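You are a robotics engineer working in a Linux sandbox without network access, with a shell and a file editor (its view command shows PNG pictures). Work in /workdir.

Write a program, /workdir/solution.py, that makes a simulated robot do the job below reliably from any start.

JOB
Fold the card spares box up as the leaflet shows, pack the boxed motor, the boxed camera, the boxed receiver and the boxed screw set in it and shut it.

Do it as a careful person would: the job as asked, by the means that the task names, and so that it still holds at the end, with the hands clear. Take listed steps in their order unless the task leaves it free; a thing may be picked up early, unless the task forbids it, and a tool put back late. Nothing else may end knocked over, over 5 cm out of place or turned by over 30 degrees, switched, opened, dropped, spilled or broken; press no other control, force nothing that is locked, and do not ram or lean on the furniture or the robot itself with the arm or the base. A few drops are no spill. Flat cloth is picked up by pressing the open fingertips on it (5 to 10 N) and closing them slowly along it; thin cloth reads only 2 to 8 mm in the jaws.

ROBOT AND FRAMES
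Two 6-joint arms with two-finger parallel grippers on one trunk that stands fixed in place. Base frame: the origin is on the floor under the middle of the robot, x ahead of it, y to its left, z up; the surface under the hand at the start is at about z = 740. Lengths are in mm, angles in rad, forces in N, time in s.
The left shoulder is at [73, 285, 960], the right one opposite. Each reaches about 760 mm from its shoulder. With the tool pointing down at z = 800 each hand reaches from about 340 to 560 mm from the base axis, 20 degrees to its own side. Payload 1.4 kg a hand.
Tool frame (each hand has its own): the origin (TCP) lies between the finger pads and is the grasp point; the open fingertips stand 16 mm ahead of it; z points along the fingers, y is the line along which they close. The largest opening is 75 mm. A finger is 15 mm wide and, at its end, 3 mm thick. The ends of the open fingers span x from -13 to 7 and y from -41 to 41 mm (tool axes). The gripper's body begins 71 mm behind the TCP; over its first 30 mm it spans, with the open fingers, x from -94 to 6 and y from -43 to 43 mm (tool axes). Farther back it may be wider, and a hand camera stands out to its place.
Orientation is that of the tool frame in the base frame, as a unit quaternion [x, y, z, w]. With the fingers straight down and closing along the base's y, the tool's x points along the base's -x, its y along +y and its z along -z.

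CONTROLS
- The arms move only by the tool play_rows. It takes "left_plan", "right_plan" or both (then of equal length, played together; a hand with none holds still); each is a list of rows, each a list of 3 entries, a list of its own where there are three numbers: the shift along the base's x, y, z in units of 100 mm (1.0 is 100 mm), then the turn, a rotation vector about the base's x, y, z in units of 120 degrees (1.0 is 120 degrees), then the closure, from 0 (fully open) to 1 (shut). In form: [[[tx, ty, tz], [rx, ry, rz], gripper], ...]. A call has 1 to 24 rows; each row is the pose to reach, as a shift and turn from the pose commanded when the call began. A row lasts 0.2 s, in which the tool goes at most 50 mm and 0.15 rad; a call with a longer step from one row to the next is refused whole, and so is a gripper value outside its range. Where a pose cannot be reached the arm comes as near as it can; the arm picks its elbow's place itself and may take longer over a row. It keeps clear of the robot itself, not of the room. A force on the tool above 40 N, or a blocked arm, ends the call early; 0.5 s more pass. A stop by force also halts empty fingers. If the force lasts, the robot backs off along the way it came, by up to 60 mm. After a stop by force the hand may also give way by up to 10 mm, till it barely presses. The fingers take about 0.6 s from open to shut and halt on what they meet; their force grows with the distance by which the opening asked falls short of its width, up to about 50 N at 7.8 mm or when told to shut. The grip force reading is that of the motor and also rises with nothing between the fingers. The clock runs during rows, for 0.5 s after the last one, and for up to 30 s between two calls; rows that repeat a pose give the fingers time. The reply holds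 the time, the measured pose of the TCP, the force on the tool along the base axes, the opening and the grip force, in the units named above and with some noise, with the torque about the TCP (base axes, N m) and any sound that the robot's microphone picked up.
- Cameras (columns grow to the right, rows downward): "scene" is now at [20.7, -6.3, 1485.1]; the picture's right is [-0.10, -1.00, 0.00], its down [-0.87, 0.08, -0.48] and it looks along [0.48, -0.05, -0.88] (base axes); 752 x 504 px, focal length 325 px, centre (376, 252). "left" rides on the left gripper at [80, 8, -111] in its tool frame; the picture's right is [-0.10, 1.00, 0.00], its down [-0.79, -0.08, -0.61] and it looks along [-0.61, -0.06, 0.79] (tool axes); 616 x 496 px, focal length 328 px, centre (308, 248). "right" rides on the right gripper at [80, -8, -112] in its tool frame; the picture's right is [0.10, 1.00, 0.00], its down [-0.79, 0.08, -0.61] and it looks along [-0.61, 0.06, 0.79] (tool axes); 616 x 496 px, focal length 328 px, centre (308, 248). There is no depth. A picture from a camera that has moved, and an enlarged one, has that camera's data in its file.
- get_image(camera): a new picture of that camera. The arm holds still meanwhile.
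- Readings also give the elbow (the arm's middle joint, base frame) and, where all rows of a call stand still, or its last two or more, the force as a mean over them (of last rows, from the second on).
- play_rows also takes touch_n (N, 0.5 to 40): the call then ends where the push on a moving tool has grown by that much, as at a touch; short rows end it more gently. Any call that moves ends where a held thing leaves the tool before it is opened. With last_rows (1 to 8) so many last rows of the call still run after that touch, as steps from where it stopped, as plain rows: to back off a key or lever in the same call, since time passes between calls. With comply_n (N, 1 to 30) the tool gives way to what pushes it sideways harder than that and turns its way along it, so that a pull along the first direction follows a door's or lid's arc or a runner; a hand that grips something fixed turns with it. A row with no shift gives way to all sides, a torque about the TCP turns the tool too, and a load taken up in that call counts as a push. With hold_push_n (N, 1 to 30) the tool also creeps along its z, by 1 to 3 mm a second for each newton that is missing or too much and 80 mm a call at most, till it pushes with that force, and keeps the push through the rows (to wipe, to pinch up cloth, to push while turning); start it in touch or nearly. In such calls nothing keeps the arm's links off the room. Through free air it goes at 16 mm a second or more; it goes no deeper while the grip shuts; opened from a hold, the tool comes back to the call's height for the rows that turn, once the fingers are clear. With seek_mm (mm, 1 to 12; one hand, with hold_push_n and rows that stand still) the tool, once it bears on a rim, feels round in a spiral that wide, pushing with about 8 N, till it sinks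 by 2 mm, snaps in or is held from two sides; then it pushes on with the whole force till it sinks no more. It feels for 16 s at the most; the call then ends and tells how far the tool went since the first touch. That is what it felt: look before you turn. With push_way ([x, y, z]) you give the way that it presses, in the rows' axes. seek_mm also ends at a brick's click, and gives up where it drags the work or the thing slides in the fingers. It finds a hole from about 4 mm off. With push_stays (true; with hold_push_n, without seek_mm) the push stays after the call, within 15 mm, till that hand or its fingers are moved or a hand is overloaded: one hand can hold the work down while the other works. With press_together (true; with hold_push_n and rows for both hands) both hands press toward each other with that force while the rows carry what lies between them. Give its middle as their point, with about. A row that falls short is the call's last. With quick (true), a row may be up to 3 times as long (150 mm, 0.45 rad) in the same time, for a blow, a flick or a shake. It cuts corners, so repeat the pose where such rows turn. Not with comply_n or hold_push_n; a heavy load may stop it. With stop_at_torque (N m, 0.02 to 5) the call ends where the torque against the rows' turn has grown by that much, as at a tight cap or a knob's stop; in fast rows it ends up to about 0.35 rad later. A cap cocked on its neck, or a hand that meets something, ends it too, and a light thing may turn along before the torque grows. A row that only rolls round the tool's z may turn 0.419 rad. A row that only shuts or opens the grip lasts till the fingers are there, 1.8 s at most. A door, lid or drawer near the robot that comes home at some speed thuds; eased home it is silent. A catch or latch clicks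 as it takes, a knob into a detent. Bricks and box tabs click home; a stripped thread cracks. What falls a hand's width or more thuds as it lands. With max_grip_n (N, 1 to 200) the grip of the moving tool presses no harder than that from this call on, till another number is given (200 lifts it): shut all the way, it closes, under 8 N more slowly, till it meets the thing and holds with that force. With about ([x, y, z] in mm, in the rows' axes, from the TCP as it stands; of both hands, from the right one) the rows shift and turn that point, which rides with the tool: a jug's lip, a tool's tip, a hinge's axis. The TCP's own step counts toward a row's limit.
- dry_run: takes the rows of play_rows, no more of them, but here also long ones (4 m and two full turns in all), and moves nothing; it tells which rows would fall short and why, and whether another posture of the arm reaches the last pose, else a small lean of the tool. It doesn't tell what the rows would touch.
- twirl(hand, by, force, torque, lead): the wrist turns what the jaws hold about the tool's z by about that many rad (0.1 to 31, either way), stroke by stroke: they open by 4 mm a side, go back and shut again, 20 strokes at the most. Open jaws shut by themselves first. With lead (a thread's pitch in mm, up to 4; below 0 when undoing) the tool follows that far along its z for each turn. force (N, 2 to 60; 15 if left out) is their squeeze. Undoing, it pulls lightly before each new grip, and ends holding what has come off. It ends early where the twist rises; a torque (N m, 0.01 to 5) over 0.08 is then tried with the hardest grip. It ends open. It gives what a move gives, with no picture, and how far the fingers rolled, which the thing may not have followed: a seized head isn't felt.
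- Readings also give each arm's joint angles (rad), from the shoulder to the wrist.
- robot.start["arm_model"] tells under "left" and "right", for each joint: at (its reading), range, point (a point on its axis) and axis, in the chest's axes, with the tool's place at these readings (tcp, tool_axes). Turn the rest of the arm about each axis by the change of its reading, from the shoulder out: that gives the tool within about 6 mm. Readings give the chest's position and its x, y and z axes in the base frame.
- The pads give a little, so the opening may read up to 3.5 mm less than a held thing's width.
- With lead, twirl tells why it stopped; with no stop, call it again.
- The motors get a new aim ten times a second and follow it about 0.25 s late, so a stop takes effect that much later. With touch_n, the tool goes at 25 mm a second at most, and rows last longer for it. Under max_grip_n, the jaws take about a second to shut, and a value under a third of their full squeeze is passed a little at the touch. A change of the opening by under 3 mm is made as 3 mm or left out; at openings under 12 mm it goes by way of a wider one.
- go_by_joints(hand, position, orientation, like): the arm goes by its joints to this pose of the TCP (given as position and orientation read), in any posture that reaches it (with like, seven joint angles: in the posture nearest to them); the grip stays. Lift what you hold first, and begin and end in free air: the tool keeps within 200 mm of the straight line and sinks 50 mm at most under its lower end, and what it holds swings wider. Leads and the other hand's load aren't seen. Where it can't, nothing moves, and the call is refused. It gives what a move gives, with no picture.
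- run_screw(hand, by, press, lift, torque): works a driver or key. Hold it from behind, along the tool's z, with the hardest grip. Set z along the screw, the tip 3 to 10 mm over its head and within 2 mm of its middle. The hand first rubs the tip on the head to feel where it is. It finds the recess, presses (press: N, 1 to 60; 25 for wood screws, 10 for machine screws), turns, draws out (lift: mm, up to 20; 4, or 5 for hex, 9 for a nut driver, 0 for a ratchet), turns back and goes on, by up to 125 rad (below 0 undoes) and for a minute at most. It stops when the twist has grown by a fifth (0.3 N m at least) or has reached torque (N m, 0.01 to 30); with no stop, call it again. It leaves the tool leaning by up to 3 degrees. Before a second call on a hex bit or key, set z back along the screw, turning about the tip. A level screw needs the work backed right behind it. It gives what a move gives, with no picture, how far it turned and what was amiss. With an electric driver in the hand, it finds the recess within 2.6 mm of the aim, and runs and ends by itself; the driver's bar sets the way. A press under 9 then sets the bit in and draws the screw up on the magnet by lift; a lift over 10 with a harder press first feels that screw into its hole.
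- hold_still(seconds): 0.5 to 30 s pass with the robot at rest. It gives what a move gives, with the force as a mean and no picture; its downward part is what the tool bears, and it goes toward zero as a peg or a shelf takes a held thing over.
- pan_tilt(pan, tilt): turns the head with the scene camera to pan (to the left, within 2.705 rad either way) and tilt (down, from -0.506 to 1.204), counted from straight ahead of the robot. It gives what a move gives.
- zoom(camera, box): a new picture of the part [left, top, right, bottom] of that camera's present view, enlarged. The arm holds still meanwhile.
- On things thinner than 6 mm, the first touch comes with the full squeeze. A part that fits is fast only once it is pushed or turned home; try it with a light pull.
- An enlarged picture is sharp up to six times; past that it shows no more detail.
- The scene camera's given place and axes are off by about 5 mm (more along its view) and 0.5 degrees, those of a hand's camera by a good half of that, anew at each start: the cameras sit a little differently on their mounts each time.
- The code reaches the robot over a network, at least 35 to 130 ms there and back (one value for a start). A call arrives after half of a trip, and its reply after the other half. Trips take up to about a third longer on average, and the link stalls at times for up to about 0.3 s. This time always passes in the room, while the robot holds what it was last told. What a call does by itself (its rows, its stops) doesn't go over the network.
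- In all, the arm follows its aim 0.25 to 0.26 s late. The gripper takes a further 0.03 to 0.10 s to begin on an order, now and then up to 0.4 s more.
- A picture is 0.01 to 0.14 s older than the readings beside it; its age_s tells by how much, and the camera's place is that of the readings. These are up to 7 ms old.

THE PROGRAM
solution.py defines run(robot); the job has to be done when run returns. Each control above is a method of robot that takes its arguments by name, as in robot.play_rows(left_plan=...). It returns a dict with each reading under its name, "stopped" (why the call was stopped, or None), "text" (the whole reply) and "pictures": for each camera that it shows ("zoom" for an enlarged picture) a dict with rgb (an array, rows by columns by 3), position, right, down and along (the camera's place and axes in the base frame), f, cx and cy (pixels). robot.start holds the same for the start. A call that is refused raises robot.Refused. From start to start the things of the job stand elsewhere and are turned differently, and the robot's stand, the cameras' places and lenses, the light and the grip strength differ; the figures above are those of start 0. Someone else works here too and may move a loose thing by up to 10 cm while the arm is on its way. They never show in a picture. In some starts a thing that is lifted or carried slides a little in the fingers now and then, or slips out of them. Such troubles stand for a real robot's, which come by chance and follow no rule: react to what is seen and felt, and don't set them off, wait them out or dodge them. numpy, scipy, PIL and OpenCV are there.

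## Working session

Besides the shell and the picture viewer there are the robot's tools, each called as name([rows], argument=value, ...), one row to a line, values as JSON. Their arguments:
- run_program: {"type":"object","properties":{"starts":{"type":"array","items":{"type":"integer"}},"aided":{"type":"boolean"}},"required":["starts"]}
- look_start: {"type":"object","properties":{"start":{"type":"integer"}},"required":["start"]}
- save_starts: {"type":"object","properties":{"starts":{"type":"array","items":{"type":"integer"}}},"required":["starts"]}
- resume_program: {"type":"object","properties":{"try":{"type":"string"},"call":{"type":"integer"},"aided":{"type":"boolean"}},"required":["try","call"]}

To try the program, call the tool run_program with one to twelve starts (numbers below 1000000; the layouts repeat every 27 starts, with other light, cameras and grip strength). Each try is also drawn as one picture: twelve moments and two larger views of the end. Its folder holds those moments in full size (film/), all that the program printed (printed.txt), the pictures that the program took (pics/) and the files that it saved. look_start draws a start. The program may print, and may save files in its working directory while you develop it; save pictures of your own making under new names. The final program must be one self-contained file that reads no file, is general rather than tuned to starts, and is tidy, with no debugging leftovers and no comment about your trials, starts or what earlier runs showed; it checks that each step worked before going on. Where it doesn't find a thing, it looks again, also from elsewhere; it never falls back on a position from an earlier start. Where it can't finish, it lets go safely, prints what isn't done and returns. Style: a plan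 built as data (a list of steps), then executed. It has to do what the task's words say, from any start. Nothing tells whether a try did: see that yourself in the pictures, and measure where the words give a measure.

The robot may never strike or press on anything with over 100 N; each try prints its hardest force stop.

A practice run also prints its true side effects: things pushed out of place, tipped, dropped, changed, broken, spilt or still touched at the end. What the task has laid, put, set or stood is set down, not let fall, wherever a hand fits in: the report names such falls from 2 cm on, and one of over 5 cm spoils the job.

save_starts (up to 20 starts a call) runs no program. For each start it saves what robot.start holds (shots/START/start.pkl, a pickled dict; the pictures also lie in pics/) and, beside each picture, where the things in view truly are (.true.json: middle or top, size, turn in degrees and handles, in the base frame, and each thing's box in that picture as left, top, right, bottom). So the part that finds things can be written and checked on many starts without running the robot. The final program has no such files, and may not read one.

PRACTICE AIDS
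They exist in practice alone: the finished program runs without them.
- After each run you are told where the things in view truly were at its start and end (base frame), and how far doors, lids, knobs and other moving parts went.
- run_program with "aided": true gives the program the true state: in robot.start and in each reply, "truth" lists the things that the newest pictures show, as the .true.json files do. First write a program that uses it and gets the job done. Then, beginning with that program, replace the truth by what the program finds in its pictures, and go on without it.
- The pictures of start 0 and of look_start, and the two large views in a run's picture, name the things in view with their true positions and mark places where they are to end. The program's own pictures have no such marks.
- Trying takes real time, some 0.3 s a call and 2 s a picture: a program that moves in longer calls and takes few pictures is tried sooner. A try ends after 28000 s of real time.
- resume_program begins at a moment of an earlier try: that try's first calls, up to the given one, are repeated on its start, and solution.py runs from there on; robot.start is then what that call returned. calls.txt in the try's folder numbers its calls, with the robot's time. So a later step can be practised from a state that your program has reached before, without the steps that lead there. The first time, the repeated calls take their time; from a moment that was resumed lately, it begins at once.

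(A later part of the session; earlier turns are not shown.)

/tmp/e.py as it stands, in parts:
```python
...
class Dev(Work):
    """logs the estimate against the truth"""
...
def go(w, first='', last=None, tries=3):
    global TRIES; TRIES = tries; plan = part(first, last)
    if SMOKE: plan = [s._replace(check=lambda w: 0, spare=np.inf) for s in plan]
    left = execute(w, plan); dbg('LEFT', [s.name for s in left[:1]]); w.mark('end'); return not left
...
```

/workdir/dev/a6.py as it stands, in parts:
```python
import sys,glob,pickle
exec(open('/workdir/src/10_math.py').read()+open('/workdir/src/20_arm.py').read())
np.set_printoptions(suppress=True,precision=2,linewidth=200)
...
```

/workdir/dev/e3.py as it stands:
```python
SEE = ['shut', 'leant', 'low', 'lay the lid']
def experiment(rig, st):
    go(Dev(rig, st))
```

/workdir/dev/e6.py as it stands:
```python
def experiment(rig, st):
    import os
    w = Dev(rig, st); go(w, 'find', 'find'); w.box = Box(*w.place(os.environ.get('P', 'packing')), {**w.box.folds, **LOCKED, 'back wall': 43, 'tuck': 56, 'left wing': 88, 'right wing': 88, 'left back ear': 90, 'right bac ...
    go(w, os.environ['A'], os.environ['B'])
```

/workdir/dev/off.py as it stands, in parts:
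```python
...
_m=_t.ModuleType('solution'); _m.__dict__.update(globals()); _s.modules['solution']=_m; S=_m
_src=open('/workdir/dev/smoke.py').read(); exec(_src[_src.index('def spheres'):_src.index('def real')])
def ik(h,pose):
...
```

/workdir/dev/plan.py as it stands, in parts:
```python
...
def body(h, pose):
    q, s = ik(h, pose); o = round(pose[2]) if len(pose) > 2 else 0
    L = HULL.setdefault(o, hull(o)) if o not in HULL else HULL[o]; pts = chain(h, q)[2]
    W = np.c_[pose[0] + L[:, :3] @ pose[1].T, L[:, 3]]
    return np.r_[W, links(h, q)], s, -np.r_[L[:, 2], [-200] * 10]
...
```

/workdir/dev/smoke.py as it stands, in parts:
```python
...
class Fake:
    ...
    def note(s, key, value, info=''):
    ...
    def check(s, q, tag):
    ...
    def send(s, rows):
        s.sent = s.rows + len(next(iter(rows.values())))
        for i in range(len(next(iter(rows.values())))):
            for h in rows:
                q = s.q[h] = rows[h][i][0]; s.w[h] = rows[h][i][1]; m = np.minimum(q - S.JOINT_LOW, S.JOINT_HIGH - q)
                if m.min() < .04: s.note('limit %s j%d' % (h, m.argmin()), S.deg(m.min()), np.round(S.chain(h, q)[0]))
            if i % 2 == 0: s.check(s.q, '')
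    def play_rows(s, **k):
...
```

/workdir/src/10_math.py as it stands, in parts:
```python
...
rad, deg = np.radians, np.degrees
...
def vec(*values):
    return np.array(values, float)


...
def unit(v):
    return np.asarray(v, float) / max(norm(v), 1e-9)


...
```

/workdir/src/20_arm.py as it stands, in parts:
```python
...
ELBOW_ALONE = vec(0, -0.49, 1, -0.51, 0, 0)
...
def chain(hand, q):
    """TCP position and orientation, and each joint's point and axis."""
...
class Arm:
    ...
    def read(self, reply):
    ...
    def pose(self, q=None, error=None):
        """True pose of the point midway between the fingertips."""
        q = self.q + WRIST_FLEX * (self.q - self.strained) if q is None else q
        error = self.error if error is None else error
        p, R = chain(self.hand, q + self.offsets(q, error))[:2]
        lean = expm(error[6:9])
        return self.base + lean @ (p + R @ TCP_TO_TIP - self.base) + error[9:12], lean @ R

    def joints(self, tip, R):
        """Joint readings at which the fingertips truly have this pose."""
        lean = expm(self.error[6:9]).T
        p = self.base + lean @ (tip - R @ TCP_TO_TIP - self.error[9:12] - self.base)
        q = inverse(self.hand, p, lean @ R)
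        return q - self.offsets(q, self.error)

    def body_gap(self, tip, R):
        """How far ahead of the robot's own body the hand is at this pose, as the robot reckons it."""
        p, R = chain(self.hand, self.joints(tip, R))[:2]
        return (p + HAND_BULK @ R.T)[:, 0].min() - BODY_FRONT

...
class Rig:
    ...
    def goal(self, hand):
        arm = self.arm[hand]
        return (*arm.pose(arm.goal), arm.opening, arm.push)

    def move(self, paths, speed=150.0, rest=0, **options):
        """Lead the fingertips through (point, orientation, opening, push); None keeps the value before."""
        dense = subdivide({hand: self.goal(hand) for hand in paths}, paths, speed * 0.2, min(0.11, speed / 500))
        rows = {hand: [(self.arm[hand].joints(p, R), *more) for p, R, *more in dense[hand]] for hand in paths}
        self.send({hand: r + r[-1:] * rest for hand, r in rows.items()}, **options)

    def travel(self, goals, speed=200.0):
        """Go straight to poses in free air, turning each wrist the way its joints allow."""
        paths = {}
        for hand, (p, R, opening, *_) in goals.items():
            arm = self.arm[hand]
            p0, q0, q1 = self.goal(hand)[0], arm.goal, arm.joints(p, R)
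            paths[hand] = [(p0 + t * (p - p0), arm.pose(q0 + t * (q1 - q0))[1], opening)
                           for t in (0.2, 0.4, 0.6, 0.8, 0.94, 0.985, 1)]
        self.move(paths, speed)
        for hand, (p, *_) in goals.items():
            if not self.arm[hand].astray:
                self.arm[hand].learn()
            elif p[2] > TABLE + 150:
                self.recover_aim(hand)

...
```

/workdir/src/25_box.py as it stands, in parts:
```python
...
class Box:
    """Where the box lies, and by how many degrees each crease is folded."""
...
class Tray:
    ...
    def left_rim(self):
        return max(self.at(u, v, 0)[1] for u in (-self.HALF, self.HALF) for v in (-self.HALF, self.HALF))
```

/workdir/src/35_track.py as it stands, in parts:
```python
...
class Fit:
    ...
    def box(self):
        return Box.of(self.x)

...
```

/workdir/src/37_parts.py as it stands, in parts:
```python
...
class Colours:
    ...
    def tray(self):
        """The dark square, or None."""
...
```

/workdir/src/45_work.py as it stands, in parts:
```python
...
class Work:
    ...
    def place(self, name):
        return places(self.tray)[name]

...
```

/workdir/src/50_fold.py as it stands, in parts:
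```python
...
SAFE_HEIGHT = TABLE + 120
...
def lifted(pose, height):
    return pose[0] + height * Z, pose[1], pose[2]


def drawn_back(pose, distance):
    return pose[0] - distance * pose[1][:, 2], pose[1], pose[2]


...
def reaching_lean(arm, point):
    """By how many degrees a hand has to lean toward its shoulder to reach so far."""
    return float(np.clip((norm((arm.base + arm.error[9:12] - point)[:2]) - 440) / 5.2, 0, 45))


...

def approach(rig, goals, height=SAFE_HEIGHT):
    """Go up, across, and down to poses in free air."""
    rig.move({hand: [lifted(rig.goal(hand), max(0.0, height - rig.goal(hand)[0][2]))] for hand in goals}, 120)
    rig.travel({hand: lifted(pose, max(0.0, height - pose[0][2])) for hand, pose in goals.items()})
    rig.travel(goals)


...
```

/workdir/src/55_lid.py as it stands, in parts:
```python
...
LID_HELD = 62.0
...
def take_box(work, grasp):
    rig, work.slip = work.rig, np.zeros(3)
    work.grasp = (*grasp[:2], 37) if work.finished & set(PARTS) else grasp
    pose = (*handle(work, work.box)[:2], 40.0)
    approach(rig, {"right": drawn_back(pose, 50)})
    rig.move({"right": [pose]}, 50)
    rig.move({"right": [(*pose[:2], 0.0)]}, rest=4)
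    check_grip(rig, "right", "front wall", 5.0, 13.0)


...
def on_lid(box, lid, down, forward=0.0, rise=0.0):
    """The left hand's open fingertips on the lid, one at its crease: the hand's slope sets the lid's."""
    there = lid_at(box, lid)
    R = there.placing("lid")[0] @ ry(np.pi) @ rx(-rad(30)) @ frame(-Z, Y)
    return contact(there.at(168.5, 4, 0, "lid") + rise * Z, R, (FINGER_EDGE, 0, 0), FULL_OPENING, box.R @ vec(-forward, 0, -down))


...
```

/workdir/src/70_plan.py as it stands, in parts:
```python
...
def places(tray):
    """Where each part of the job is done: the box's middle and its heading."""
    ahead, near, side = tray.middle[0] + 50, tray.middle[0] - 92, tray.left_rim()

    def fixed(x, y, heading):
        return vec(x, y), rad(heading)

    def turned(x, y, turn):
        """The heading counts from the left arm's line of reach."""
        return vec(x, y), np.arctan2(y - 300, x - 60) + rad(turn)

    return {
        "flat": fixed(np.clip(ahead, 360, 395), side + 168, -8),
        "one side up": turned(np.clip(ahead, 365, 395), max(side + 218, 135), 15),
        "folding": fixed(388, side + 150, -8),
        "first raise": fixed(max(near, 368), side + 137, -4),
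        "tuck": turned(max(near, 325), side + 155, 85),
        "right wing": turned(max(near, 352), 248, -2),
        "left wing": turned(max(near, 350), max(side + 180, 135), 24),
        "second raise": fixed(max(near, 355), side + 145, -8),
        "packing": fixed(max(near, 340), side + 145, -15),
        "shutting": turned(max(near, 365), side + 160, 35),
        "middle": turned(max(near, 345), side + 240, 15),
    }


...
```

```bash
cd /workdir && export OMP_NUM_THREADS=1 OPENBLAS_NUM_THREADS=1; mv src src_new; cp -r keep/src_069 src; V=1 A=shut B=shut LAY="$(seq -s ' ' 0 26)" dev/go dev/e6.py; rm -r src; mv src_new src; grep -h "would meet" keep/06[89]/*/out.txt | sed 's/.*(row [0-9]*: //; s/; short.*//' | sort | uniq -c; grep -c "would meet" keep/06[289]/*/out.txt | grep -v ":0"
```

```text
plate right aim approach:3<take_box:4<bring_box:7 4:-9 14:-9 26:-5 22:-5 7:-4 13:-3 (14) cam
hands lower_lid:18<shut_lid:7 25:15 15:15 7:15 24:15 10:15 2:15 (27) finger/body
hands aim sweep:6<tuck_in:31<shut_lid:9 1:1 15:2 24:2 6:2 7:3 25:3 (25) finger/finger
hands aim tuck_in:37<shut_lid:9 0:1 20:2 6:2 3:2 10:2 11:2 (27) finger/finger
hands aim lower_lid:18<shut_lid:7 15:2 25:4 24:5 7:7 6:8 26:9 (14) finger/body
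plate right aim approach:4<take_box:4<bring_box:7 14:0 4:3 (2) body
limit left j2 approach:3<lean_lid:13<shut_lid:4 11:-10 (1) [614. 175. 881.]
limit left j2 approach:4<lean_lid:13<shut_lid:4 11:-4 (1) [615. 175. 871.]
plate right aim take_box:5<bring_box:7<lean_lid:2 14:1 (1) wrist
plate right aim take_box:6<bring_box:7<lean_lid:2 14:1 (1) wrist
tub left approach:4<lean_lid:13<shut_lid:4 21:18 22:19 (2) body
smoke done 42 calls 398 rows
     50 the arm would meet the robot's body
keep/062/062_start11/out.txt:2
keep/062/062_start9/out.txt:26
keep/068/068_start20/out.txt:22
keep/069/069_start10/out.txt:3
keep/069/069_start22/out.txt:1
keep/069/069_start25/out.txt:24
```

```bash
cd /workdir && export OMP_NUM_THREADS=1 OPENBLAS_NUM_THREADS=1; python3 - <<'E'
def sub(p,a,b,n=1):
    s=open(p).read(); assert s.count(a)>=1,(p,a); open(p,'w').write(s.replace(a,b) if n==0 else s.replace(a,b,n))
sub('src/20_arm.py','''            paths[hand] = [(p0 + t * (p - p0), arm.pose(q0 + t * (q1 - q0))[1], opening)
                           for t in (0.2, 0.4, 0.6, 0.8, 0.94, 0.985, 1)]
''','''            way = [(p0 + t * (p - p0), arm.pose(q0 + t * (q1 - q0))[1]) for t in (0.2, 0.4, 0.6, 0.8, 0.94, 0.985, 1)]
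            gaps = [min(45, arm.body_gap(*pose)) for pose in (self.goal(hand)[:2], *way)]
            paths[hand] = [(spot + max(0, min(gaps[0], gaps[-1]) - gap) * X, turn, opening) for (spot, turn), gap in zip(way, gaps[1:])]
''')
E
cat > dev/e8.py <<'E'
import os
_places = places
def places(tray):
    P = _places(tray); x, t, dy = map(float, os.environ['SP'].split(',')); x = max(tray.middle[0] - 92, x); y = tray.left_rim() + dy
    P['shutting'] = (vec(x, y), np.arctan2(y - 300, x - 60) + rad(t)); return P
E
cat dev/e6.py >> dev/e8.py
for sp in 365,35,160 365,42,160 355,35,160 355,42,160 365,48,160; do echo "== $sp"; SP=$sp V=1 A=shut B=shut LAY="$(seq -s ' ' 0 26)" dev/go dev/e8.py | grep -v "^hands\|^smoke"; done
```

```text
== 365,35,160
plate right aim approach:3<take_box:4<bring_box:7 26:-5 14:-3 22:-2 4:-1 7:1 1:3 (10) cam
limit left j3 lower_lid:20<shut_lid:7 11:-8 20:-5 1:-2 (3) [414.  72. 850.]
limit left j3 lower_lid:21<shut_lid:7 11:-6 20:-4 1:-0 (3) [414.  72. 844.]
limit left j3 tuck_in:17<shut_lid:9 11:-4 20:-2 1:2 (3) [414.  72. 832.]
plate right aim approach:4<take_box:4<bring_box:7 14:0 4:3 (2) body
limit left j3 tuck_in:27<shut_lid:9 11:-0 20:2 (2) [413.  72. 831.]
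plate right aim take_box:5<bring_box:7<lean_lid:2 14:1 (1) wrist
plate right aim take_box:6<bring_box:7<lean_lid:2 14:1 (1) wrist
== 365,42,160
limit left j5 lean_lid:15<shut_lid:4 0:-2 20:-2 23:0 1:1 (4) [557. 124. 817.]
limit left j5 lean_lid:16<shut_lid:4 0:-5 20:-4 23:-2 1:-1 12:0 17:1 (9) [482. 113. 889.]
lag left tuck_in:27<shut_lid:9 0:-97 (1) turn 19 j3 9
plate right aim approach:3<take_box:4<bring_box:7 26:-5 14:-3 22:-2 4:-1 7:1 1:3 (10) cam
plate right aim approach:4<take_box:4<bring_box:7 14:0 4:3 (2) body
limit right j2 approach:3<lower_lid:12<shut_lid:7 10:-10 21:-5 8:1 19:2 (4) [394. 134. 949.]
tub left approach:4<lean_lid:14<shut_lid:4 22:4 21:8 10:9 19:13 (4) body
tub left lean_lid:15<shut_lid:4 22:12 21:16 10:19 (3) body
limit right j2 approach:4<lower_lid:12<shut_lid:7 10:-10 21:-0 (2) [393. 135. 945.]
limit right j2 lower_lid:14<shut_lid:7 10:-0 (1) [397. 140. 923.]
plate right aim take_box:5<bring_box:7<lean_lid:2 14:1 (1) wrist
plate right aim take_box:6<bring_box:7<lean_lid:2 14:1 (1) wrist
== 355,35,160
plate right aim approach:3<take_box:4<bring_box:7 26:-5 14:-3 22:-2 4:-1 7:1 1:3 (10) cam
limit left j3 lower_lid:20<shut_lid:7 11:-5 20:-3 1:1 (3) [404.  71. 850.]
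limit left j3 lower_lid:21<shut_lid:7 11:-4 20:-1 1:2 (3) [404.  71. 844.]
plate right aim approach:4<take_box:4<bring_box:7 14:0 4:3 (2) body
tub left approach:4<lean_lid:14<shut_lid:4 10:20 (1) motor
limit left j3 tuck_in:17<shut_lid:9 11:-1 20:1 (2) [404.  71. 833.]
limit left j3 tuck_in:27<shut_lid:9 11:2 (1) [403.  71. 831.]
plate right aim take_box:5<bring_box:7<lean_lid:2 14:1 (1) wrist
plate right aim take_box:6<bring_box:7<lean_lid:2 14:1 (1) wrist
== 355,42,160
limit left j5 lean_lid:15<shut_lid:4 0:-1 20:-1 23:1 1:2 (4) [549. 121. 817.]
limit left j5 lean_lid:16<shut_lid:4 0:-4 20:-3 23:-1 1:-0 12:2 17:2 (7) [474. 111. 889.]
lag left tuck_in:27<shut_lid:9 0:-96 (1) turn 19 j3 8
plate right aim approach:3<take_box:4<bring_box:7 26:-5 14:-3 22:-2 4:-1 7:1 1:3 (10) cam
plate right aim approach:4<take_box:4<bring_box:7 14:0 4:3 (2) body
tub left approach:4<lean_lid:14<shut_lid:4 22:6 21:10 10:11 19:16 (4) body
limit right j2 approach:3<lower_lid:12<shut_lid:7 10:-2 (1) [387. 139. 949.]
plate right aim take_box:5<bring_box:7<lean_lid:2 14:1 (1) wrist
plate right aim take_box:6<bring_box:7<lean_lid:2 14:1 (1) wrist
tub left lean_lid:15<shut_lid:4 22:14 21:18 (2) body
== 365,48,160
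limit left j5 approach:3<lean_lid:14<shut_lid:4 20:1 0:2 (2) [559. 239. 850.]
limit left j5 approach:4<lean_lid:14<shut_lid:4 20:1 0:2 (2) [559. 239. 800.]
limit left j5 lean_lid:15<shut_lid:4 20:-7 0:-7 23:-5 1:-4 4:-2 12:-2 (14) [570. 192. 798.]
limit left j5 lean_lid:16<shut_lid:4 0:-11 20:-10 23:-8 1:-8 12:-6 17:-5 (20) [473. 126. 890.]
limit left j5 lower_lid:16<shut_lid:7 0:1 (1) [383.  96. 900.]
lag left tuck_in:27<shut_lid:9 0:-99 2:-95 (2) turn 19 j3 9
plate right aim approach:3<take_box:4<bring_box:7 26:-5 14:-3 22:-2 4:-1 7:1 1:3 (10) cam
tub left approach:4<lean_lid:14<shut_lid:4 21:-1 10:-1 22:6 12:9 13:10 5:12 (11) body
limit right j2 approach:3<lower_lid:12<shut_lid:7 21:-11 3:-11 19:-11 8:-10 5:-10 10:-10 (7) [376. 144. 958.]
limit right j2 approach:4<lower_lid:12<shut_lid:7 21:-11 3:-11 19:-11 8:-10 5:-10 10:-10 (6) [374. 146. 954.]
plate right aim approach:4<take_box:4<bring_box:7 14:0 4:3 (2) body
limit right j2 lower_lid:14<shut_lid:7 21:-11 19:-11 8:-10 10:-10 (4) [377. 150. 943.]
tub left approach:3<lean_lid:14<shut_lid:4 22:10 21:17 10:17 (3) body
tub left lean_lid:15<shut_lid:4 22:6 21:6 10:8 12:17 13:19 26:19 (6) body
limit right j2 lower_lid:17<shut_lid:7 10:-7 (1) [392. 138. 917.]
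plate right aim take_box:5<bring_box:7<lean_lid:2 14:1 (1) wrist
plate right aim take_box:6<bring_box:7<lean_lid:2 14:1 (1) wrist
```

```bash
cd /workdir && export OMP_NUM_THREADS=1 OPENBLAS_NUM_THREADS=1; sed -i 's/ry(np.pi) @ rx(-rad(30)) @ frame(-Z, Y)/ry(np.pi) @ rx(-rad(np.interp(lid, (62, 80), (37, 30)))) @ frame(-Z, Y)/' src/55_lid.py
for sp in 358,35,160 355,36,160; do echo "== $sp"; SP=$sp V=1 A=shut B=shut LAY="$(seq -s ' ' 0 26)" dev/go dev/e8.py ; done; grep -n "def park" -A14 src/*.py
```

```text
== 358,35,160
hands lower_lid:19<shut_lid:7 25:14 7:14 15:14 24:14 10:14 2:14 (27) finger/body
hands aim tuck_in:17<shut_lid:9 26:3 17:6 2:6 23:6 6:6 3:6 (24) finger/finger
hands aim tuck_in:27<shut_lid:9 7:2 17:2 12:2 13:2 2:2 10:2 (27) finger/finger
plate right aim approach:3<take_box:4<bring_box:7 26:-5 14:-3 22:-2 4:-1 7:1 1:3 (10) cam
hands aim lower_lid:19<shut_lid:7 15:1 24:4 25:7 7:7 2:8 6:8 (15) finger/body
plate right aim approach:4<take_box:4<bring_box:7 14:0 4:3 (2) body
limit left j3 lower_lid:20<shut_lid:7 11:1 (1) [407.  73. 849.]
limit left j3 lower_lid:21<shut_lid:7 11:2 (1) [408.  72. 843.]
plate right aim take_box:5<bring_box:7<lean_lid:2 14:1 (1) wrist
plate right aim take_box:6<bring_box:7<lean_lid:2 14:1 (1) wrist
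smoke done 37 calls 391 rows
== 355,36,160
limit left j5 lean_lid:16<shut_lid:4 0:2 (1) [481.  97. 889.]
hands lower_lid:19<shut_lid:7 25:14 7:14 15:14 24:14 10:14 2:14 (27) finger/body
hands aim tuck_in:17<shut_lid:9 26:3 2:6 17:6 23:6 10:6 6:7 (24) finger/finger
hands aim tuck_in:27<shut_lid:9 13:1 7:2 2:2 10:2 17:2 12:2 (27) finger/finger
plate right aim approach:3<take_box:4<bring_box:7 26:-5 14:-3 22:-2 4:-1 7:1 1:3 (10) cam
hands aim lower_lid:19<shut_lid:7 15:1 24:4 25:7 7:7 2:8 6:8 (14) finger/body
plate right aim approach:4<take_box:4<bring_box:7 14:0 4:3 (2) body
plate right aim take_box:5<bring_box:7<lean_lid:2 14:1 (1) wrist
plate right aim take_box:6<bring_box:7<lean_lid:2 14:1 (1) wrist
smoke done 37 calls 392 rows
src/40_calib.py:14:def park(rig, hands=HANDS):
src/40_calib.py-15-    rig.travel({hand: rest_pose(hand) for hand in hands})
src/40_calib.py-16-
src/40_calib.py-17-
src/40_calib.py-18-def blank_corners(middle, angle, margin=25):
src/40_calib.py-19-    grown = OUTLINE + margin * np.sign(OUTLINE)
src/40_calib.py-20-    return np.c_[grown, np.zeros(len(grown))] @ rz(angle).T + vec(*middle, TABLE)
src/40_calib.py-21-
src/40_calib.py-22-
src/40_calib.py-23-def find_blank(rig):
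src/40_calib.py-24-    """The flat blank, or None; levels the scene camera on it."""
src/40_calib.py-25-    middle, angle = search_blank(rig.overview(WORKPLACE))
src/40_calib.py-26-    fitted, _, hits = fit_camera(rig.overview(blank_corners(middle, angle)), middle, angle)
src/40_calib.py-27-    if hits < 250:
src/40_calib.py-28-        return None
```

```bash
cd /workdir && export OMP_NUM_THREADS=1 OPENBLAS_NUM_THREADS=1; sed -i 's/"shutting": turned(max(near, 365)/"shutting": turned(max(near, 358)/' src/70_plan.py; python3 - <<'E'
def sub(p,a,b,n=1):
    s=open(p).read(); assert s.count(a)>=1,(p,a); open(p,'w').write(s.replace(a,b) if n==0 else s.replace(a,b,n))
sub('src/55_lid.py','''    approach(rig, {"right": drawn_back(pose, 50)})
    rig.move({"right": [pose]}, 50)''','''    approach(rig, {"right": lifted(pose, 58 - work.grasp[2])})
    rig.move({"right": [pose]}, 50)''')
E
time (V=1 LAY="$(seq -s ' ' 0 26)" dev/go dev/e3.py | grep -v "^lag\|^table" | cut -c1-170)
```

```text
limit left j3 approach:3<scoop:13<fold_side:6 1:-6 0:-3 21:2 23:2 20:2 (5) [355. -25. 877.]
limit left j3 approach:4<scoop:13<fold_side:6 1:-2 0:0 (2) [355. -25. 856.]
plate right aim approach:4<fold_ear:21 14:0 4:5 0:6 (3) body
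hands fold_ear:23 14:9 12:9 4:10 17:11 18:11 2:11 (18) finger/body
plate right aim carry_box:3<bring_box:9<raise_lid:2 14:-3 9:1 4:3 0:3 13:5 (5) wrist
plate right aim approach:2<raise_lid:16 14:-3 9:1 4:3 0:3 13:5 (5) wrist
plate right aim approach:3<raise_lid:16 14:-3 9:1 4:3 0:3 13:5 (5) wrist
plate right aim approach:4<raise_lid:16 14:-3 9:1 4:3 0:3 13:5 (5) wrist
plate right aim raise_lid:17 14:-3 9:1 4:3 0:3 13:5 (5) wrist
plate right aim raise_lid:21 14:-5 9:-1 0:-0 4:0 13:3 12:5 (7) wrist
plate right aim take_box:5<bring_box:7<fold_flap:2 0:2 (1) wrist
plate right aim take_box:6<bring_box:7<fold_flap:2 0:2 (1) wrist
plate right aim carry_box:3<bring_box:9<fold_flap:2 14:-2 9:-2 0:1 4:3 13:4 21:5 (6) pitchlink
plate right aim approach:2<take_flap:14<fold_flap:3 14:-2 9:-2 0:1 4:3 13:4 21:5 (6) pitchlink
hands approach:3<take_flap:14<fold_flap:3 19:2 25:2 20:3 10:3 24:4 1:4 (27) cam/motor
plate right aim approach:3<take_flap:14<fold_flap:3 14:-2 9:-2 0:1 4:3 13:4 21:5 (6) pitchlink
plate right aim approach:4<take_flap:14<fold_flap:3 14:-2 9:-2 0:1 4:3 13:4 21:5 (6) pitchlink
plate right aim take_flap:15<fold_flap:3 14:-2 9:-2 0:1 4:3 13:4 21:5 (6) pitchlink
plate right aim take_flap:18<fold_flap:3 14:-2 9:-2 0:1 4:3 13:4 21:5 (6) pitchlink
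plate right aim take_flap:19<fold_flap:3 14:-2 9:-2 0:1 4:3 13:4 21:5 (6) pitchlink
plate right aim bend:6<fold_flap:5 14:-0 9:1 0:4 4:5 (4) pitchlink
plate right aim take_box:5<bring_box:7<lean_lid:2 14:-4 4:1 9:2 0:3 13:5 22:6 (7) wrist
plate right aim take_box:6<bring_box:7<lean_lid:2 14:-4 4:1 9:2 0:3 13:5 22:6 (7) wrist
hands lower_lid:19<shut_lid:7 25:14 7:14 15:14 24:14 10:14 2:14 (27) finger/body
hands aim lower_lid:19<shut_lid:7 15:1 24:4 7:6 2:7 25:7 6:7 (17) finger/body
hands aim tuck_in:17<shut_lid:9 26:3 17:6 2:6 23:6 6:6 3:6 (24) finger/finger
hands aim tuck_in:27<shut_lid:9 7:2 17:2 12:2 13:2 2:2 26:2 (27) finger/finger
hands aim approach:3<press_down:1<press_home:3 14:9 5:9 8:9 0:10 13:14 12:14 (6) finger/finger
hands approach:4<take_flap:14<fold_flap:3 1:3 20:10 19:13 21:15 (4) elbow/motor
hands take_flap:15<fold_flap:3 1:9 20:16 (2) elbow/motor
hands bend:6<fold_flap:7 20:9 11:9 1:9 9:14 (4) elbow/motor
hands aim bend:6<fold_flap:7 9:11 1:13 20:13 (3) elbow/motor
hands bend:6<fold_flap:11 20:9 11:9 1:9 9:14 (4) elbow/motor
hands fold_ear:25 4:10 18:11 14:11 12:11 22:11 2:13 (11) finger/body
hands aim let_up:2<fold_ear:26 14:5 9:12 12:13 26:14 5:15 2:16 (6) body/body
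hands aim let_up:2<press_home:6 14:11 2:12 23:13 8:13 5:13 10:14 (6) finger/finger
parts left approach:4<scoop:13<fold_side:6 8:3 3:4 4:4 19:5 16:6 26:7 (8) 
parts left scoop:14<fold_side:6 8:5 3:7 4:8 (3) 
hands let_up:2<fold_ear:26 13:15 22:15 26:15 5:15 4:16 6:16 (6) finger/body
plate right aim approach:3<take_box:4<bring_box:7 14:-2 4:-1 22:2 26:3 7:5 (5) cam
hands aim approach:4<press_down:1<press_home:3 14:9 13:12 5:12 8:13 9:14 (5) finger/finger
hands aim press_down:2<press_home:3 14:11 13:13 5:13 8:14 9:16 (5) finger/finger
tub left approach:4<raise_lid:16 22:8 10:13 21:14 19:18 6:18 26:19 (6) motor
tub left raise_lid:28 22:9 10:14 21:15 19:19 6:20 (5) motor
tub left approach:4<raise_front:15 9:13 10:17 20:17 (3) motor
hands aim let_up:2<roll_front:42 9:11 (1) body/finger
limit right j2 approach:3<firm_ear:12 10:2 (1) [496.  44. 869.]
limit left j2 approach:3<fold_ear:21 11:0 (1) [522. 156. 875.]
limit left j3 lower_lid:20<shut_lid:7 11:1 (1) [407.  73. 849.]
limit left j3 lower_lid:21<shut_lid:7 11:2 (1) [408.  72. 843.]
plate right aim bend:6<fold_flap:7 14:6 (1) pitchlink
plate right aim bend:6<fold_flap:11 14:6 (1) pitchlink
plate right aim let_go:3<fold_flap:12 14:6 (1) pitchlink
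plate right aim withdraw:3<let_go:4<fold_flap:12 14:6 (1) pitchlink
plate right aim park:1<leave_box:1<fold_flap:13 14:6 (1) pitchlink
limit right j2 approach:3<press_down:1<fold_ear:5 19:0 (1) [503.  78. 876.]
hands aim approach:3<take_flap:14<fold_flap:3 25:1 24:12 19:16 (3) cam/motor
tub left raise_lid:17 22:14 (1) motor
hands aim let_go:3<fold_flap:12 25:10 (1) cam/body
hands aim withdraw:3<let_go:4<fold_flap:12 25:10 (1) cam/body
hands aim lower_lid:20<shut_lid:7 25:15 (1) finger/body
smoke done 380 calls 3980 rows
real	4m30.278s
user	7m50.146s
sys	0m1.203s
```

```bash
cd /workdir && export OMP_NUM_THREADS=1 OPENBLAS_NUM_THREADS=1
python3 - <<'E'
p='dev/smoke.py'; s=open(p).read()
if 'ELB' not in s:
    s=s.replace("            if i % 2 == 0: s.check(s.q, '')","                if S.deg(q[2]) < float(os.environ.get('ELB', 0)): s.note('elbow ' + h, S.deg(q[2]), np.round(S.chain(h, q)[0]))\n            if i % 2 == 0: s.check(s.q, '')")
    open(p,'w').write(s)
E
cat > dev/e9.py <<'E'
def experiment(rig, st):
    w = Dev(rig, st); go(w, 'find', 'find'); w.box = Box(*w.place('folding'), {**w.box.folds, 'left side': 83, 'right side': 83})
    go(w, 'left back ear in', 'right back ear in'); go(w, 'firm the left', 'firm the right')
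E
ELB=42 V=1 LAY="$(seq -s ' ' 0 26)" dev/go dev/e9.py | grep "^elbow" | cut -c1-170
```

```text
elbow left approach:3<fold_ear:21 11:24 20:30 3:31 16:31 9:32 24:34 (25) [522. 157. 875.]
elbow left approach:4<fold_ear:21 11:35 20:37 3:37 16:38 9:39 24:40 (9) [521. 157. 853.]
elbow left approach:3<press_down:1<fold_ear:5 11:31 20:34 9:37 1:38 16:39 18:41 (7) [503.  97. 874.]
elbow right approach:3<press_down:1<fold_ear:5 19:25 25:27 13:31 10:31 8:32 21:32 (21) [503.  78. 876.]
elbow right approach:4<press_down:1<fold_ear:5 19:34 25:35 10:37 21:38 13:38 8:38 (17) [502.  78. 856.]
elbow right approach:3<firm_ear:12 10:17 8:22 21:24 3:26 19:28 5:31 (17) [501.  49. 869.]
elbow right approach:4<firm_ear:12 10:35 21:35 8:35 3:35 19:36 5:38 (9) [499.  47. 847.]
elbow left approach:4<press_down:1<fold_ear:5 11:38 20:40 (2) [503.  97. 855.]
elbow right approach:3<fold_ear:21 25:40 19:41 (2) [490. -36. 868.]
elbow right fold_ear:22 19:41 25:41 (2) [502.  58. 770.]
elbow right fold_ear:23 19:41 25:42 (2) [501.  61. 770.]
```

```bash
cd /workdir && export OMP_NUM_THREADS=1 OPENBLAS_NUM_THREADS=1; python3 - <<'E'
def sub(p,a,b,n=1):
    s=open(p).read(); assert s.count(a)>=1,(p,a); open(p,'w').write(s.replace(a,b) if n==0 else s.replace(a,b,n))
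sub('src/50_fold.py','''def approach(rig, goals, height=SAFE_HEIGHT):
    """Go up, across, and down to poses in free air."""
    rig.move({hand: [lifted(rig.goal(hand), max(0.0, height - rig.goal(hand)[0][2]))] for hand in goals}, 120)
    rig.travel({hand: lifted(pose, max(0.0, height - pose[0][2])) for hand, pose in goals.items()})
''','''def overhead(arm, pose, height):
    """The pose raised to that height, and as much nearer to the shoulder as keeps the elbow bent."""
    point, R, opening = lifted(pose, max(0.0, height - pose[0][2]))
    home = unit((arm.base - point) * vec(1, 1, 0))
    pull = next((pull for pull in range(0, 30, 3) if arm.joints(point + pull * home, R)[2] > rad(42)), 30)
    return point + pull * home, R, opening


def approach(rig, goals, height=SAFE_HEIGHT):
    """Go up, across, and down to poses in free air."""
    rig.move({hand: [overhead(rig.arm[hand], rig.goal(hand), height)] for hand in goals}, 120)
    rig.travel({hand: overhead(rig.arm[hand], pose, height) for hand, pose in goals.items()})
''')
sub('src/50_fold.py','[:2]) - 440) / 5.2','[:2]) - 433) / 5.2')
E
ELB=41 V=1 LAY="$(seq -s ' ' 0 26)" dev/go dev/e9.py | grep -v "^lag\|^table" | cut -c1-170; ELB=38 V=1 LAY="10 11 25" dev/go dev/e3.py | grep "^elbow\|EXC\|Error\|smoke" | cut -c1-170
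```

```text
hands fold_ear:23 14:9 12:11 4:12 17:13 2:13 22:13 (13) finger/body
hands fold_ear:25 14:11 12:12 4:12 18:13 2:14 22:15 (7) finger/body
hands let_up:2<fold_ear:26 4:16 (1) finger/body
hands aim let_up:2<fold_ear:26 14:7 12:14 9:14 (3) body/body
smoke done 52 calls 456 rows
elbow right pack:19 10:35 (1) [391. 178. 816.]
elbow right pack:20 10:36 (1) [391. 178. 809.]
elbow right pack:26 10:32 (1) [391. 178. 827.]
smoke done 380 calls 3955 rows
```

```bash
cd /workdir && export OMP_NUM_THREADS=1 OPENBLAS_NUM_THREADS=1; LAY="0" dev/go dev/e3.py | tail -1; cp -r src keep/src_070
```

```text
smoke done 380 calls 3974 rows
```

run_program(starts=[22,20,10,9,25,16,19,21,11,14], aided=true)

```text
start 22: the program ran to its end; ended at 1158 s after 451 calls; force stops 0; side effects: none; picture: runs/070_start22/film.png
truly, at the start (base frame, mm): card spares box middle [454.0, 147.0, 741.0], turned -114.0 degrees; boxed motor middle [320.0, -99.0, 759.0], turned -77.0 degrees; card spares box inside top [456.0, 147.0, 743.0], turned -114.0 degrees; boxed camera middle [346.0, -185.0, 758.0], turned -69.0 degrees; boxed receiver middle [409.0, -74.0, 754.0], turned -77.0 degrees; boxed screw set middle [435.0, -160.0, 755.0], turned -69.0 degrees; order tray middle [378.0, -129.0, 745.0], turned -73.0 degrees; card spares box right front ear middle [313.0, 79.0, 741.0], turned to -0.0 degrees (shut 90.0, open 0.0); card spares box wall top middle [339.0, 197.0, 741.0], turned to -0.0 degrees (shut 90.0, open 0.0); card spares box inner wall middle [316.0, 207.0, 741.0], turned to 0.0 degrees (shut 90.0, open 0.0); card spares box front wall middle [363.0, 187.0, 741.0], turned to -0.0 degrees (shut 90.0, open 0.0); card spares box right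 side middle [406.0, 38.0, 741.0], turned to 0.0 degrees (shut 90.0, open 0.0); card spares box right back ear middle [497.0, -1.0, 741.0], turned to 0.0 degrees (shut 90.0, open 0.0); card spares box left front ear middle [408.0, 297.0, 741.0], turned to -0.0 degrees (shut 90.0, open 0.0); landing pad middle [607.0, -263.0, 764.0], its own corners [[616.0, -269.0, 741.0], [533.0, -175.0, 750.0], [596.0, -212.0, 830.0], [711.0, -377.0, 741.0]], 19% lying open; card spares box right lid wing middle [590.0, -31.0, 741.0], turned to 0.0 degrees (shut 90.0, open 0.0)
truly, at the end (base frame, mm): card spares box middle [352.0, 149.0, 741.0], turned -76.0 degrees; card spares box inside top [354.0, 149.0, 743.0], turned -76.0 degrees; boxed receiver middle [377.0, 195.0, 753.0], turned -77.0 degrees; boxed screw set middle [393.0, 120.0, 754.0], turned -77.0 degrees; card spares box left lid wing middle [335.0, 240.0, 767.0], turned to 88.1 degrees (shut 90.0, open 0.0); card spares box left side middle [330.0, 243.0, 764.0], turned to 90.0 degrees (shut 90.0, open 0.0); card spares box left front ear middle [265.0, 198.0, 764.0], turned to 89.6 degrees (shut 90.0, open 0.0); card spares box left back ear middle [407.0, 235.0, 764.0], turned to 89.4 degrees (shut 90.0, open 0.0); card spares box lid middle [359.0, 151.0, 784.0], turned to 94.6 degrees (shut 90.0, open 0.0); card spares box wall top middle [281.0, 132.0, 786.0], turned to 93.7 degrees (shut 90.0, open 0.0); card spares box lid flap middle [288.0, 134.0, 763.0], turned to 83.4 degrees (shut 90.0, open 0.0); card spares box inner wall middle [284.0, 133.0, 764.0], turned to 86.8 degrees (shut 90.0, open 0.0); card spares box front wall middle [278.0, 131.0, 764.0], turned to 89.4 degrees (shut 90.0, open 0.0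); card spares box back wall middle [428.0, 167.0, 764.0], turned to 87.3 degrees (shut 90.0, open 0.0); order tray middle [377.0, -129.0, 745.0], turned -73.0 degrees; card spares box right front ear middle [297.0, 66.0, 764.0], turned to 89.6 degrees (shut 90.0, open 0.0)
truly, parts that move: card spares box right front ear turns from 90 (shut) to 0 (open) degrees: -0 at the start, -25.8 to 157.2 on the way, 89.6 at the end; card spares box wall top turns from 90 (shut) to 0 (open) degrees: -0 at the start, -0 to 97.7 on the way, 93.7 at the end; card spares box inner wall turns from 90 (shut) to 0 (open) degrees: 0 at the start, 0 to 109.6 on the way, 86.8 at the end; card spares box front wall turns from 90 (shut) to 0 (open) degrees: -0 at the start, -0 to 96.9 on the way, 89.4 at the end; card spares box right side turns from 90 (shut) to 0 (open) degrees: 0 at the start, -0.1 to 146.9 on the way, 89.7 at the end; card spares box right back ear turns from 90 (shut) to 0 (open) degrees: 0 at the start, -26.3 to 171.1 on the way, 89.4 at the end; card spares box left front ear turns from 90 (shut) to 0 (open) degrees: -0 at the start, -24.9 to 141 on the way, 89.6 at the end; card spares box right lid wing turns from 90 (shut) to 0 (open) degrees: 0 at the start, 0 to 150.2 on the way, 87.9 at the end

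start 20: the program ran to its end; ended at 1117 s after 436 calls; force stops 0; side effects: none; picture: runs/070_start20/film.png
truly, at the start (base frame, mm): card spares box middle [363.0, 84.0, 741.0], turned -64.0 degrees; boxed motor middle [214.0, -157.0, 759.0], turned -88.0 degrees; card spares box inside top [365.0, 85.0, 743.0], turned -64.0 degrees; boxed camera middle [224.0, -247.0, 758.0], turned -80.0 degrees; boxed receiver middle [306.0, -149.0, 754.0], turned -87.0 degrees; boxed screw set middle [316.0, -238.0, 755.0], turned -80.0 degrees; card spares box wall top middle [250.0, 30.0, 741.0], turned to -0.0 degrees (shut 90.0, open 0.0); card spares box front wall middle [274.0, 41.0, 741.0], turned to -0.0 degrees (shut 90.0, open 0.0); card spares box inner wall middle [227.0, 19.0, 741.0], turned to 0.0 degrees (shut 90.0, open 0.0); card spares box right front ear middle [323.0, -67.0, 741.0], turned to -0.0 degrees (shut 90.0, open 0.0); card spares box left front ear middle [220.0, 147.0, 741.0], turned to -0.0 degrees (shut 90.0, open 0.0); card spares box right side middle [415.0, -23.0, 741.0], turned to 0.0 degrees (shut 90.0, open 0.0); order tray middle [265.0, -198.0, 745.0], turned -84.0 degrees; card spares box left side middle [311.0, 192.0, 741.0], turned to 0.0 degrees (shut 90.0, open 0.0); card spares box back wall middle [453.0, 127.0, 741.0], turned to -0.0 degrees (shut 90.0, open 0.0); card spares box right back ear middle [504.0, 20.0, 741.0], turned to 0.0 degrees (shut 90.0, open 0.0)
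truly, at the end (base frame, mm): card spares box middle [352.0, 58.0, 741.0], turned -105.0 degrees; boxed motor middle [215.0, -158.0, 759.0], turned -88.0 degrees; card spares box inside top [354.0, 58.0, 743.0], turned -105.0 degrees; boxed camera middle [224.0, -248.0, 758.0], turned -81.0 degrees; boxed receiver middle [395.0, 89.0, 753.0], turned -104.0 degrees; boxed screw set middle [376.0, 15.0, 754.0], turned -105.0 degrees; order tray middle [265.0, -199.0, 745.0], turned -84.0 degrees; landing pad middle [507.0, -363.0, 764.0], its own corners [[516.0, -369.0, 741.0], [433.0, -275.0, 750.0], [496.0, -312.0, 830.0], [611.0, -477.0, 741.0]], 19% lying open; card spares box left front ear middle [299.0, 143.0, 764.0], turned to 89.6 degrees (shut 90.0, open 0.0); card spares box left side middle [377.0, 152.0, 764.0], turned to 89.2 degrees (shut 90.0, open 0.0); card spares box wall top middle [281.0, 77.0, 787.0], turned to 79.7 degrees (shut 90.0, open 0.0); card spares box front wall middle [278.0, 78.0, 764.0], turned to 89.5 degrees (shut 90.0, open 0.0); card spares box inner wall middle [285.0, 76.0, 766.0], turned to 99.3 degrees (shut 90.0, open 0.0); card spares box left back ear middle [441.0, 108.0, 764.0], turned to 90.6 degrees (shut 90.0, open 0.0); card spares box right lid wing middle [478.0, -71.0, 834.0], turned to 88.0 degrees (shut 90.0, open 0.0); card spares box left lid wing middle [525.0, 108.0, 834.0], turned to 88.0 degrees (shut 90.0, open 0.0)
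truly, parts that move: card spares box wall top turns from 90 (shut) to 0 (open) degrees: -0 at the start, -0 to 97.7 on the way, 79.7 at the end; card spares box front wall turns from 90 (shut) to 0 (open) degrees: -0 at the start, -0 to 95.3 on the way, 89.5 at the end; card spares box inner wall turns from 90 (shut) to 0 (open) degrees: 0 at the start, 0 to 108.7 on the way, 99.3 at the end; card spares box right front ear turns from 90 (shut) to 0 (open) degrees: -0 at the start, -25.3 to 154.3 on the way, 89.6 at the end; card spares box left front ear turns from 90 (shut) to 0 (open) degrees: -0 at the start, -18 to 138.5 on the way, 89.6 at the end; card spares box right side turns from 90 (shut) to 0 (open) degrees: 0 at the start, 0 to 146.7 on the way, 89.7 at the end; card spares box left side turns from 90 (shut) to 0 (open) degrees: 0 at the start, 0 to 144 on the way, 89.2 at the end; card spares box back wall turns from 90 (shut) to 0 (open) degrees: -0 at the start, -0.2 to 90.7 on the way, 42 at the end
pack the boxed motor: the right hand did not get hold of the boxed motor
pack the boxed motor: the right hand did not get hold of the boxed motor
pack the boxed motor: the right hand did not get hold of the boxed motor

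start 10: the program ran to its end; ended at 1249 s after 501 calls; force stops 0; side effects: none; picture: runs/070_start10/film.png
truly, at the start (base frame, mm): card spares box middle [328.0, 172.0, 741.0], turned -120.0 degrees; boxed motor middle [236.0, -46.0, 759.0], turned -102.0 degrees; card spares box inside top [329.0, 171.0, 743.0], turned -120.0 degrees; boxed camera middle [224.0, -135.0, 758.0], turned -94.0 degrees; boxed receiver middle [327.0, -61.0, 754.0], turned -101.0 degrees; boxed screw set middle [315.0, -150.0, 755.0], turned -94.0 degrees; order tray middle [276.0, -98.0, 745.0], turned -98.0 degrees; card spares box right back ear middle [353.0, 20.0, 741.0], turned to 0.0 degrees (shut 90.0, open 0.0); card spares box right lid wing middle [443.0, -21.0, 741.0], turned to 0.0 degrees (shut 90.0, open 0.0); card spares box front wall middle [242.0, 222.0, 741.0], turned to -0.0 degrees (shut 90.0, open 0.0); card spares box right side middle [268.0, 69.0, 741.0], turned to 0.0 degrees (shut 90.0, open 0.0); card spares box wall top middle [220.0, 235.0, 741.0], turned to -0.0 degrees (shut 90.0, open 0.0); card spares box right front ear middle [180.0, 121.0, 741.0], turned to -0.0 degrees (shut 90.0, open 0.0); card spares box back wall middle [414.0, 122.0, 741.0], turned to -0.0 degrees (shut 90.0, open 0.0); card spares box inner wall middle [198.0, 248.0, 741.0], turned to 0.0 degrees (shut 90.0, open 0.0); card spares box left side middle [388.0, 275.0, 741.0], turned to 0.0 degrees (shut 90.0, open 0.0)
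truly, at the end (base frame, mm): card spares box middle [358.0, 158.0, 741.0], turned -73.0 degrees; boxed motor middle [326.0, 188.0, 758.0], turned -73.0 degrees; card spares box inside top [359.0, 159.0, 743.0], turned -73.0 degrees; boxed receiver middle [381.0, 207.0, 753.0], turned -73.0 degrees; boxed screw set middle [405.0, 134.0, 754.0], turned -73.0 degrees; card spares box left lid wing middle [334.0, 248.0, 768.0], turned to 87.7 degrees (shut 90.0, open 0.0); card spares box left side middle [329.0, 250.0, 764.0], turned to 90.0 degrees (shut 90.0, open 0.0); card spares box left front ear middle [267.0, 201.0, 764.0], turned to 89.6 degrees (shut 90.0, open 0.0); card spares box left back ear middle [407.0, 248.0, 764.0], turned to 89.4 degrees (shut 90.0, open 0.0); card spares box lid middle [365.0, 160.0, 785.0], turned to 93.6 degrees (shut 90.0, open 0.0); card spares box wall top middle [288.0, 136.0, 786.0], turned to 93.8 degrees (shut 90.0, open 0.0); card spares box lid flap middle [295.0, 139.0, 766.0], turned to 84.5 degrees (shut 90.0, open 0.0); card spares box front wall middle [284.0, 135.0, 764.0], turned to 89.4 degrees (shut 90.0, open 0.0); card spares box back wall middle [432.0, 181.0, 764.0], turned to 87.2 degrees (shut 90.0, open 0.0); landing pad middle [508.0, -263.0, 764.0], its own corners [[516.0, -269.0, 741.0], [433.0, -175.0, 750.0], [496.0, -212.0, 830.0], [611.0, -377.0, 741.0]], 19% lying open; order tray middle [275.0, -101.0, 745.0], turned -99.0 degrees
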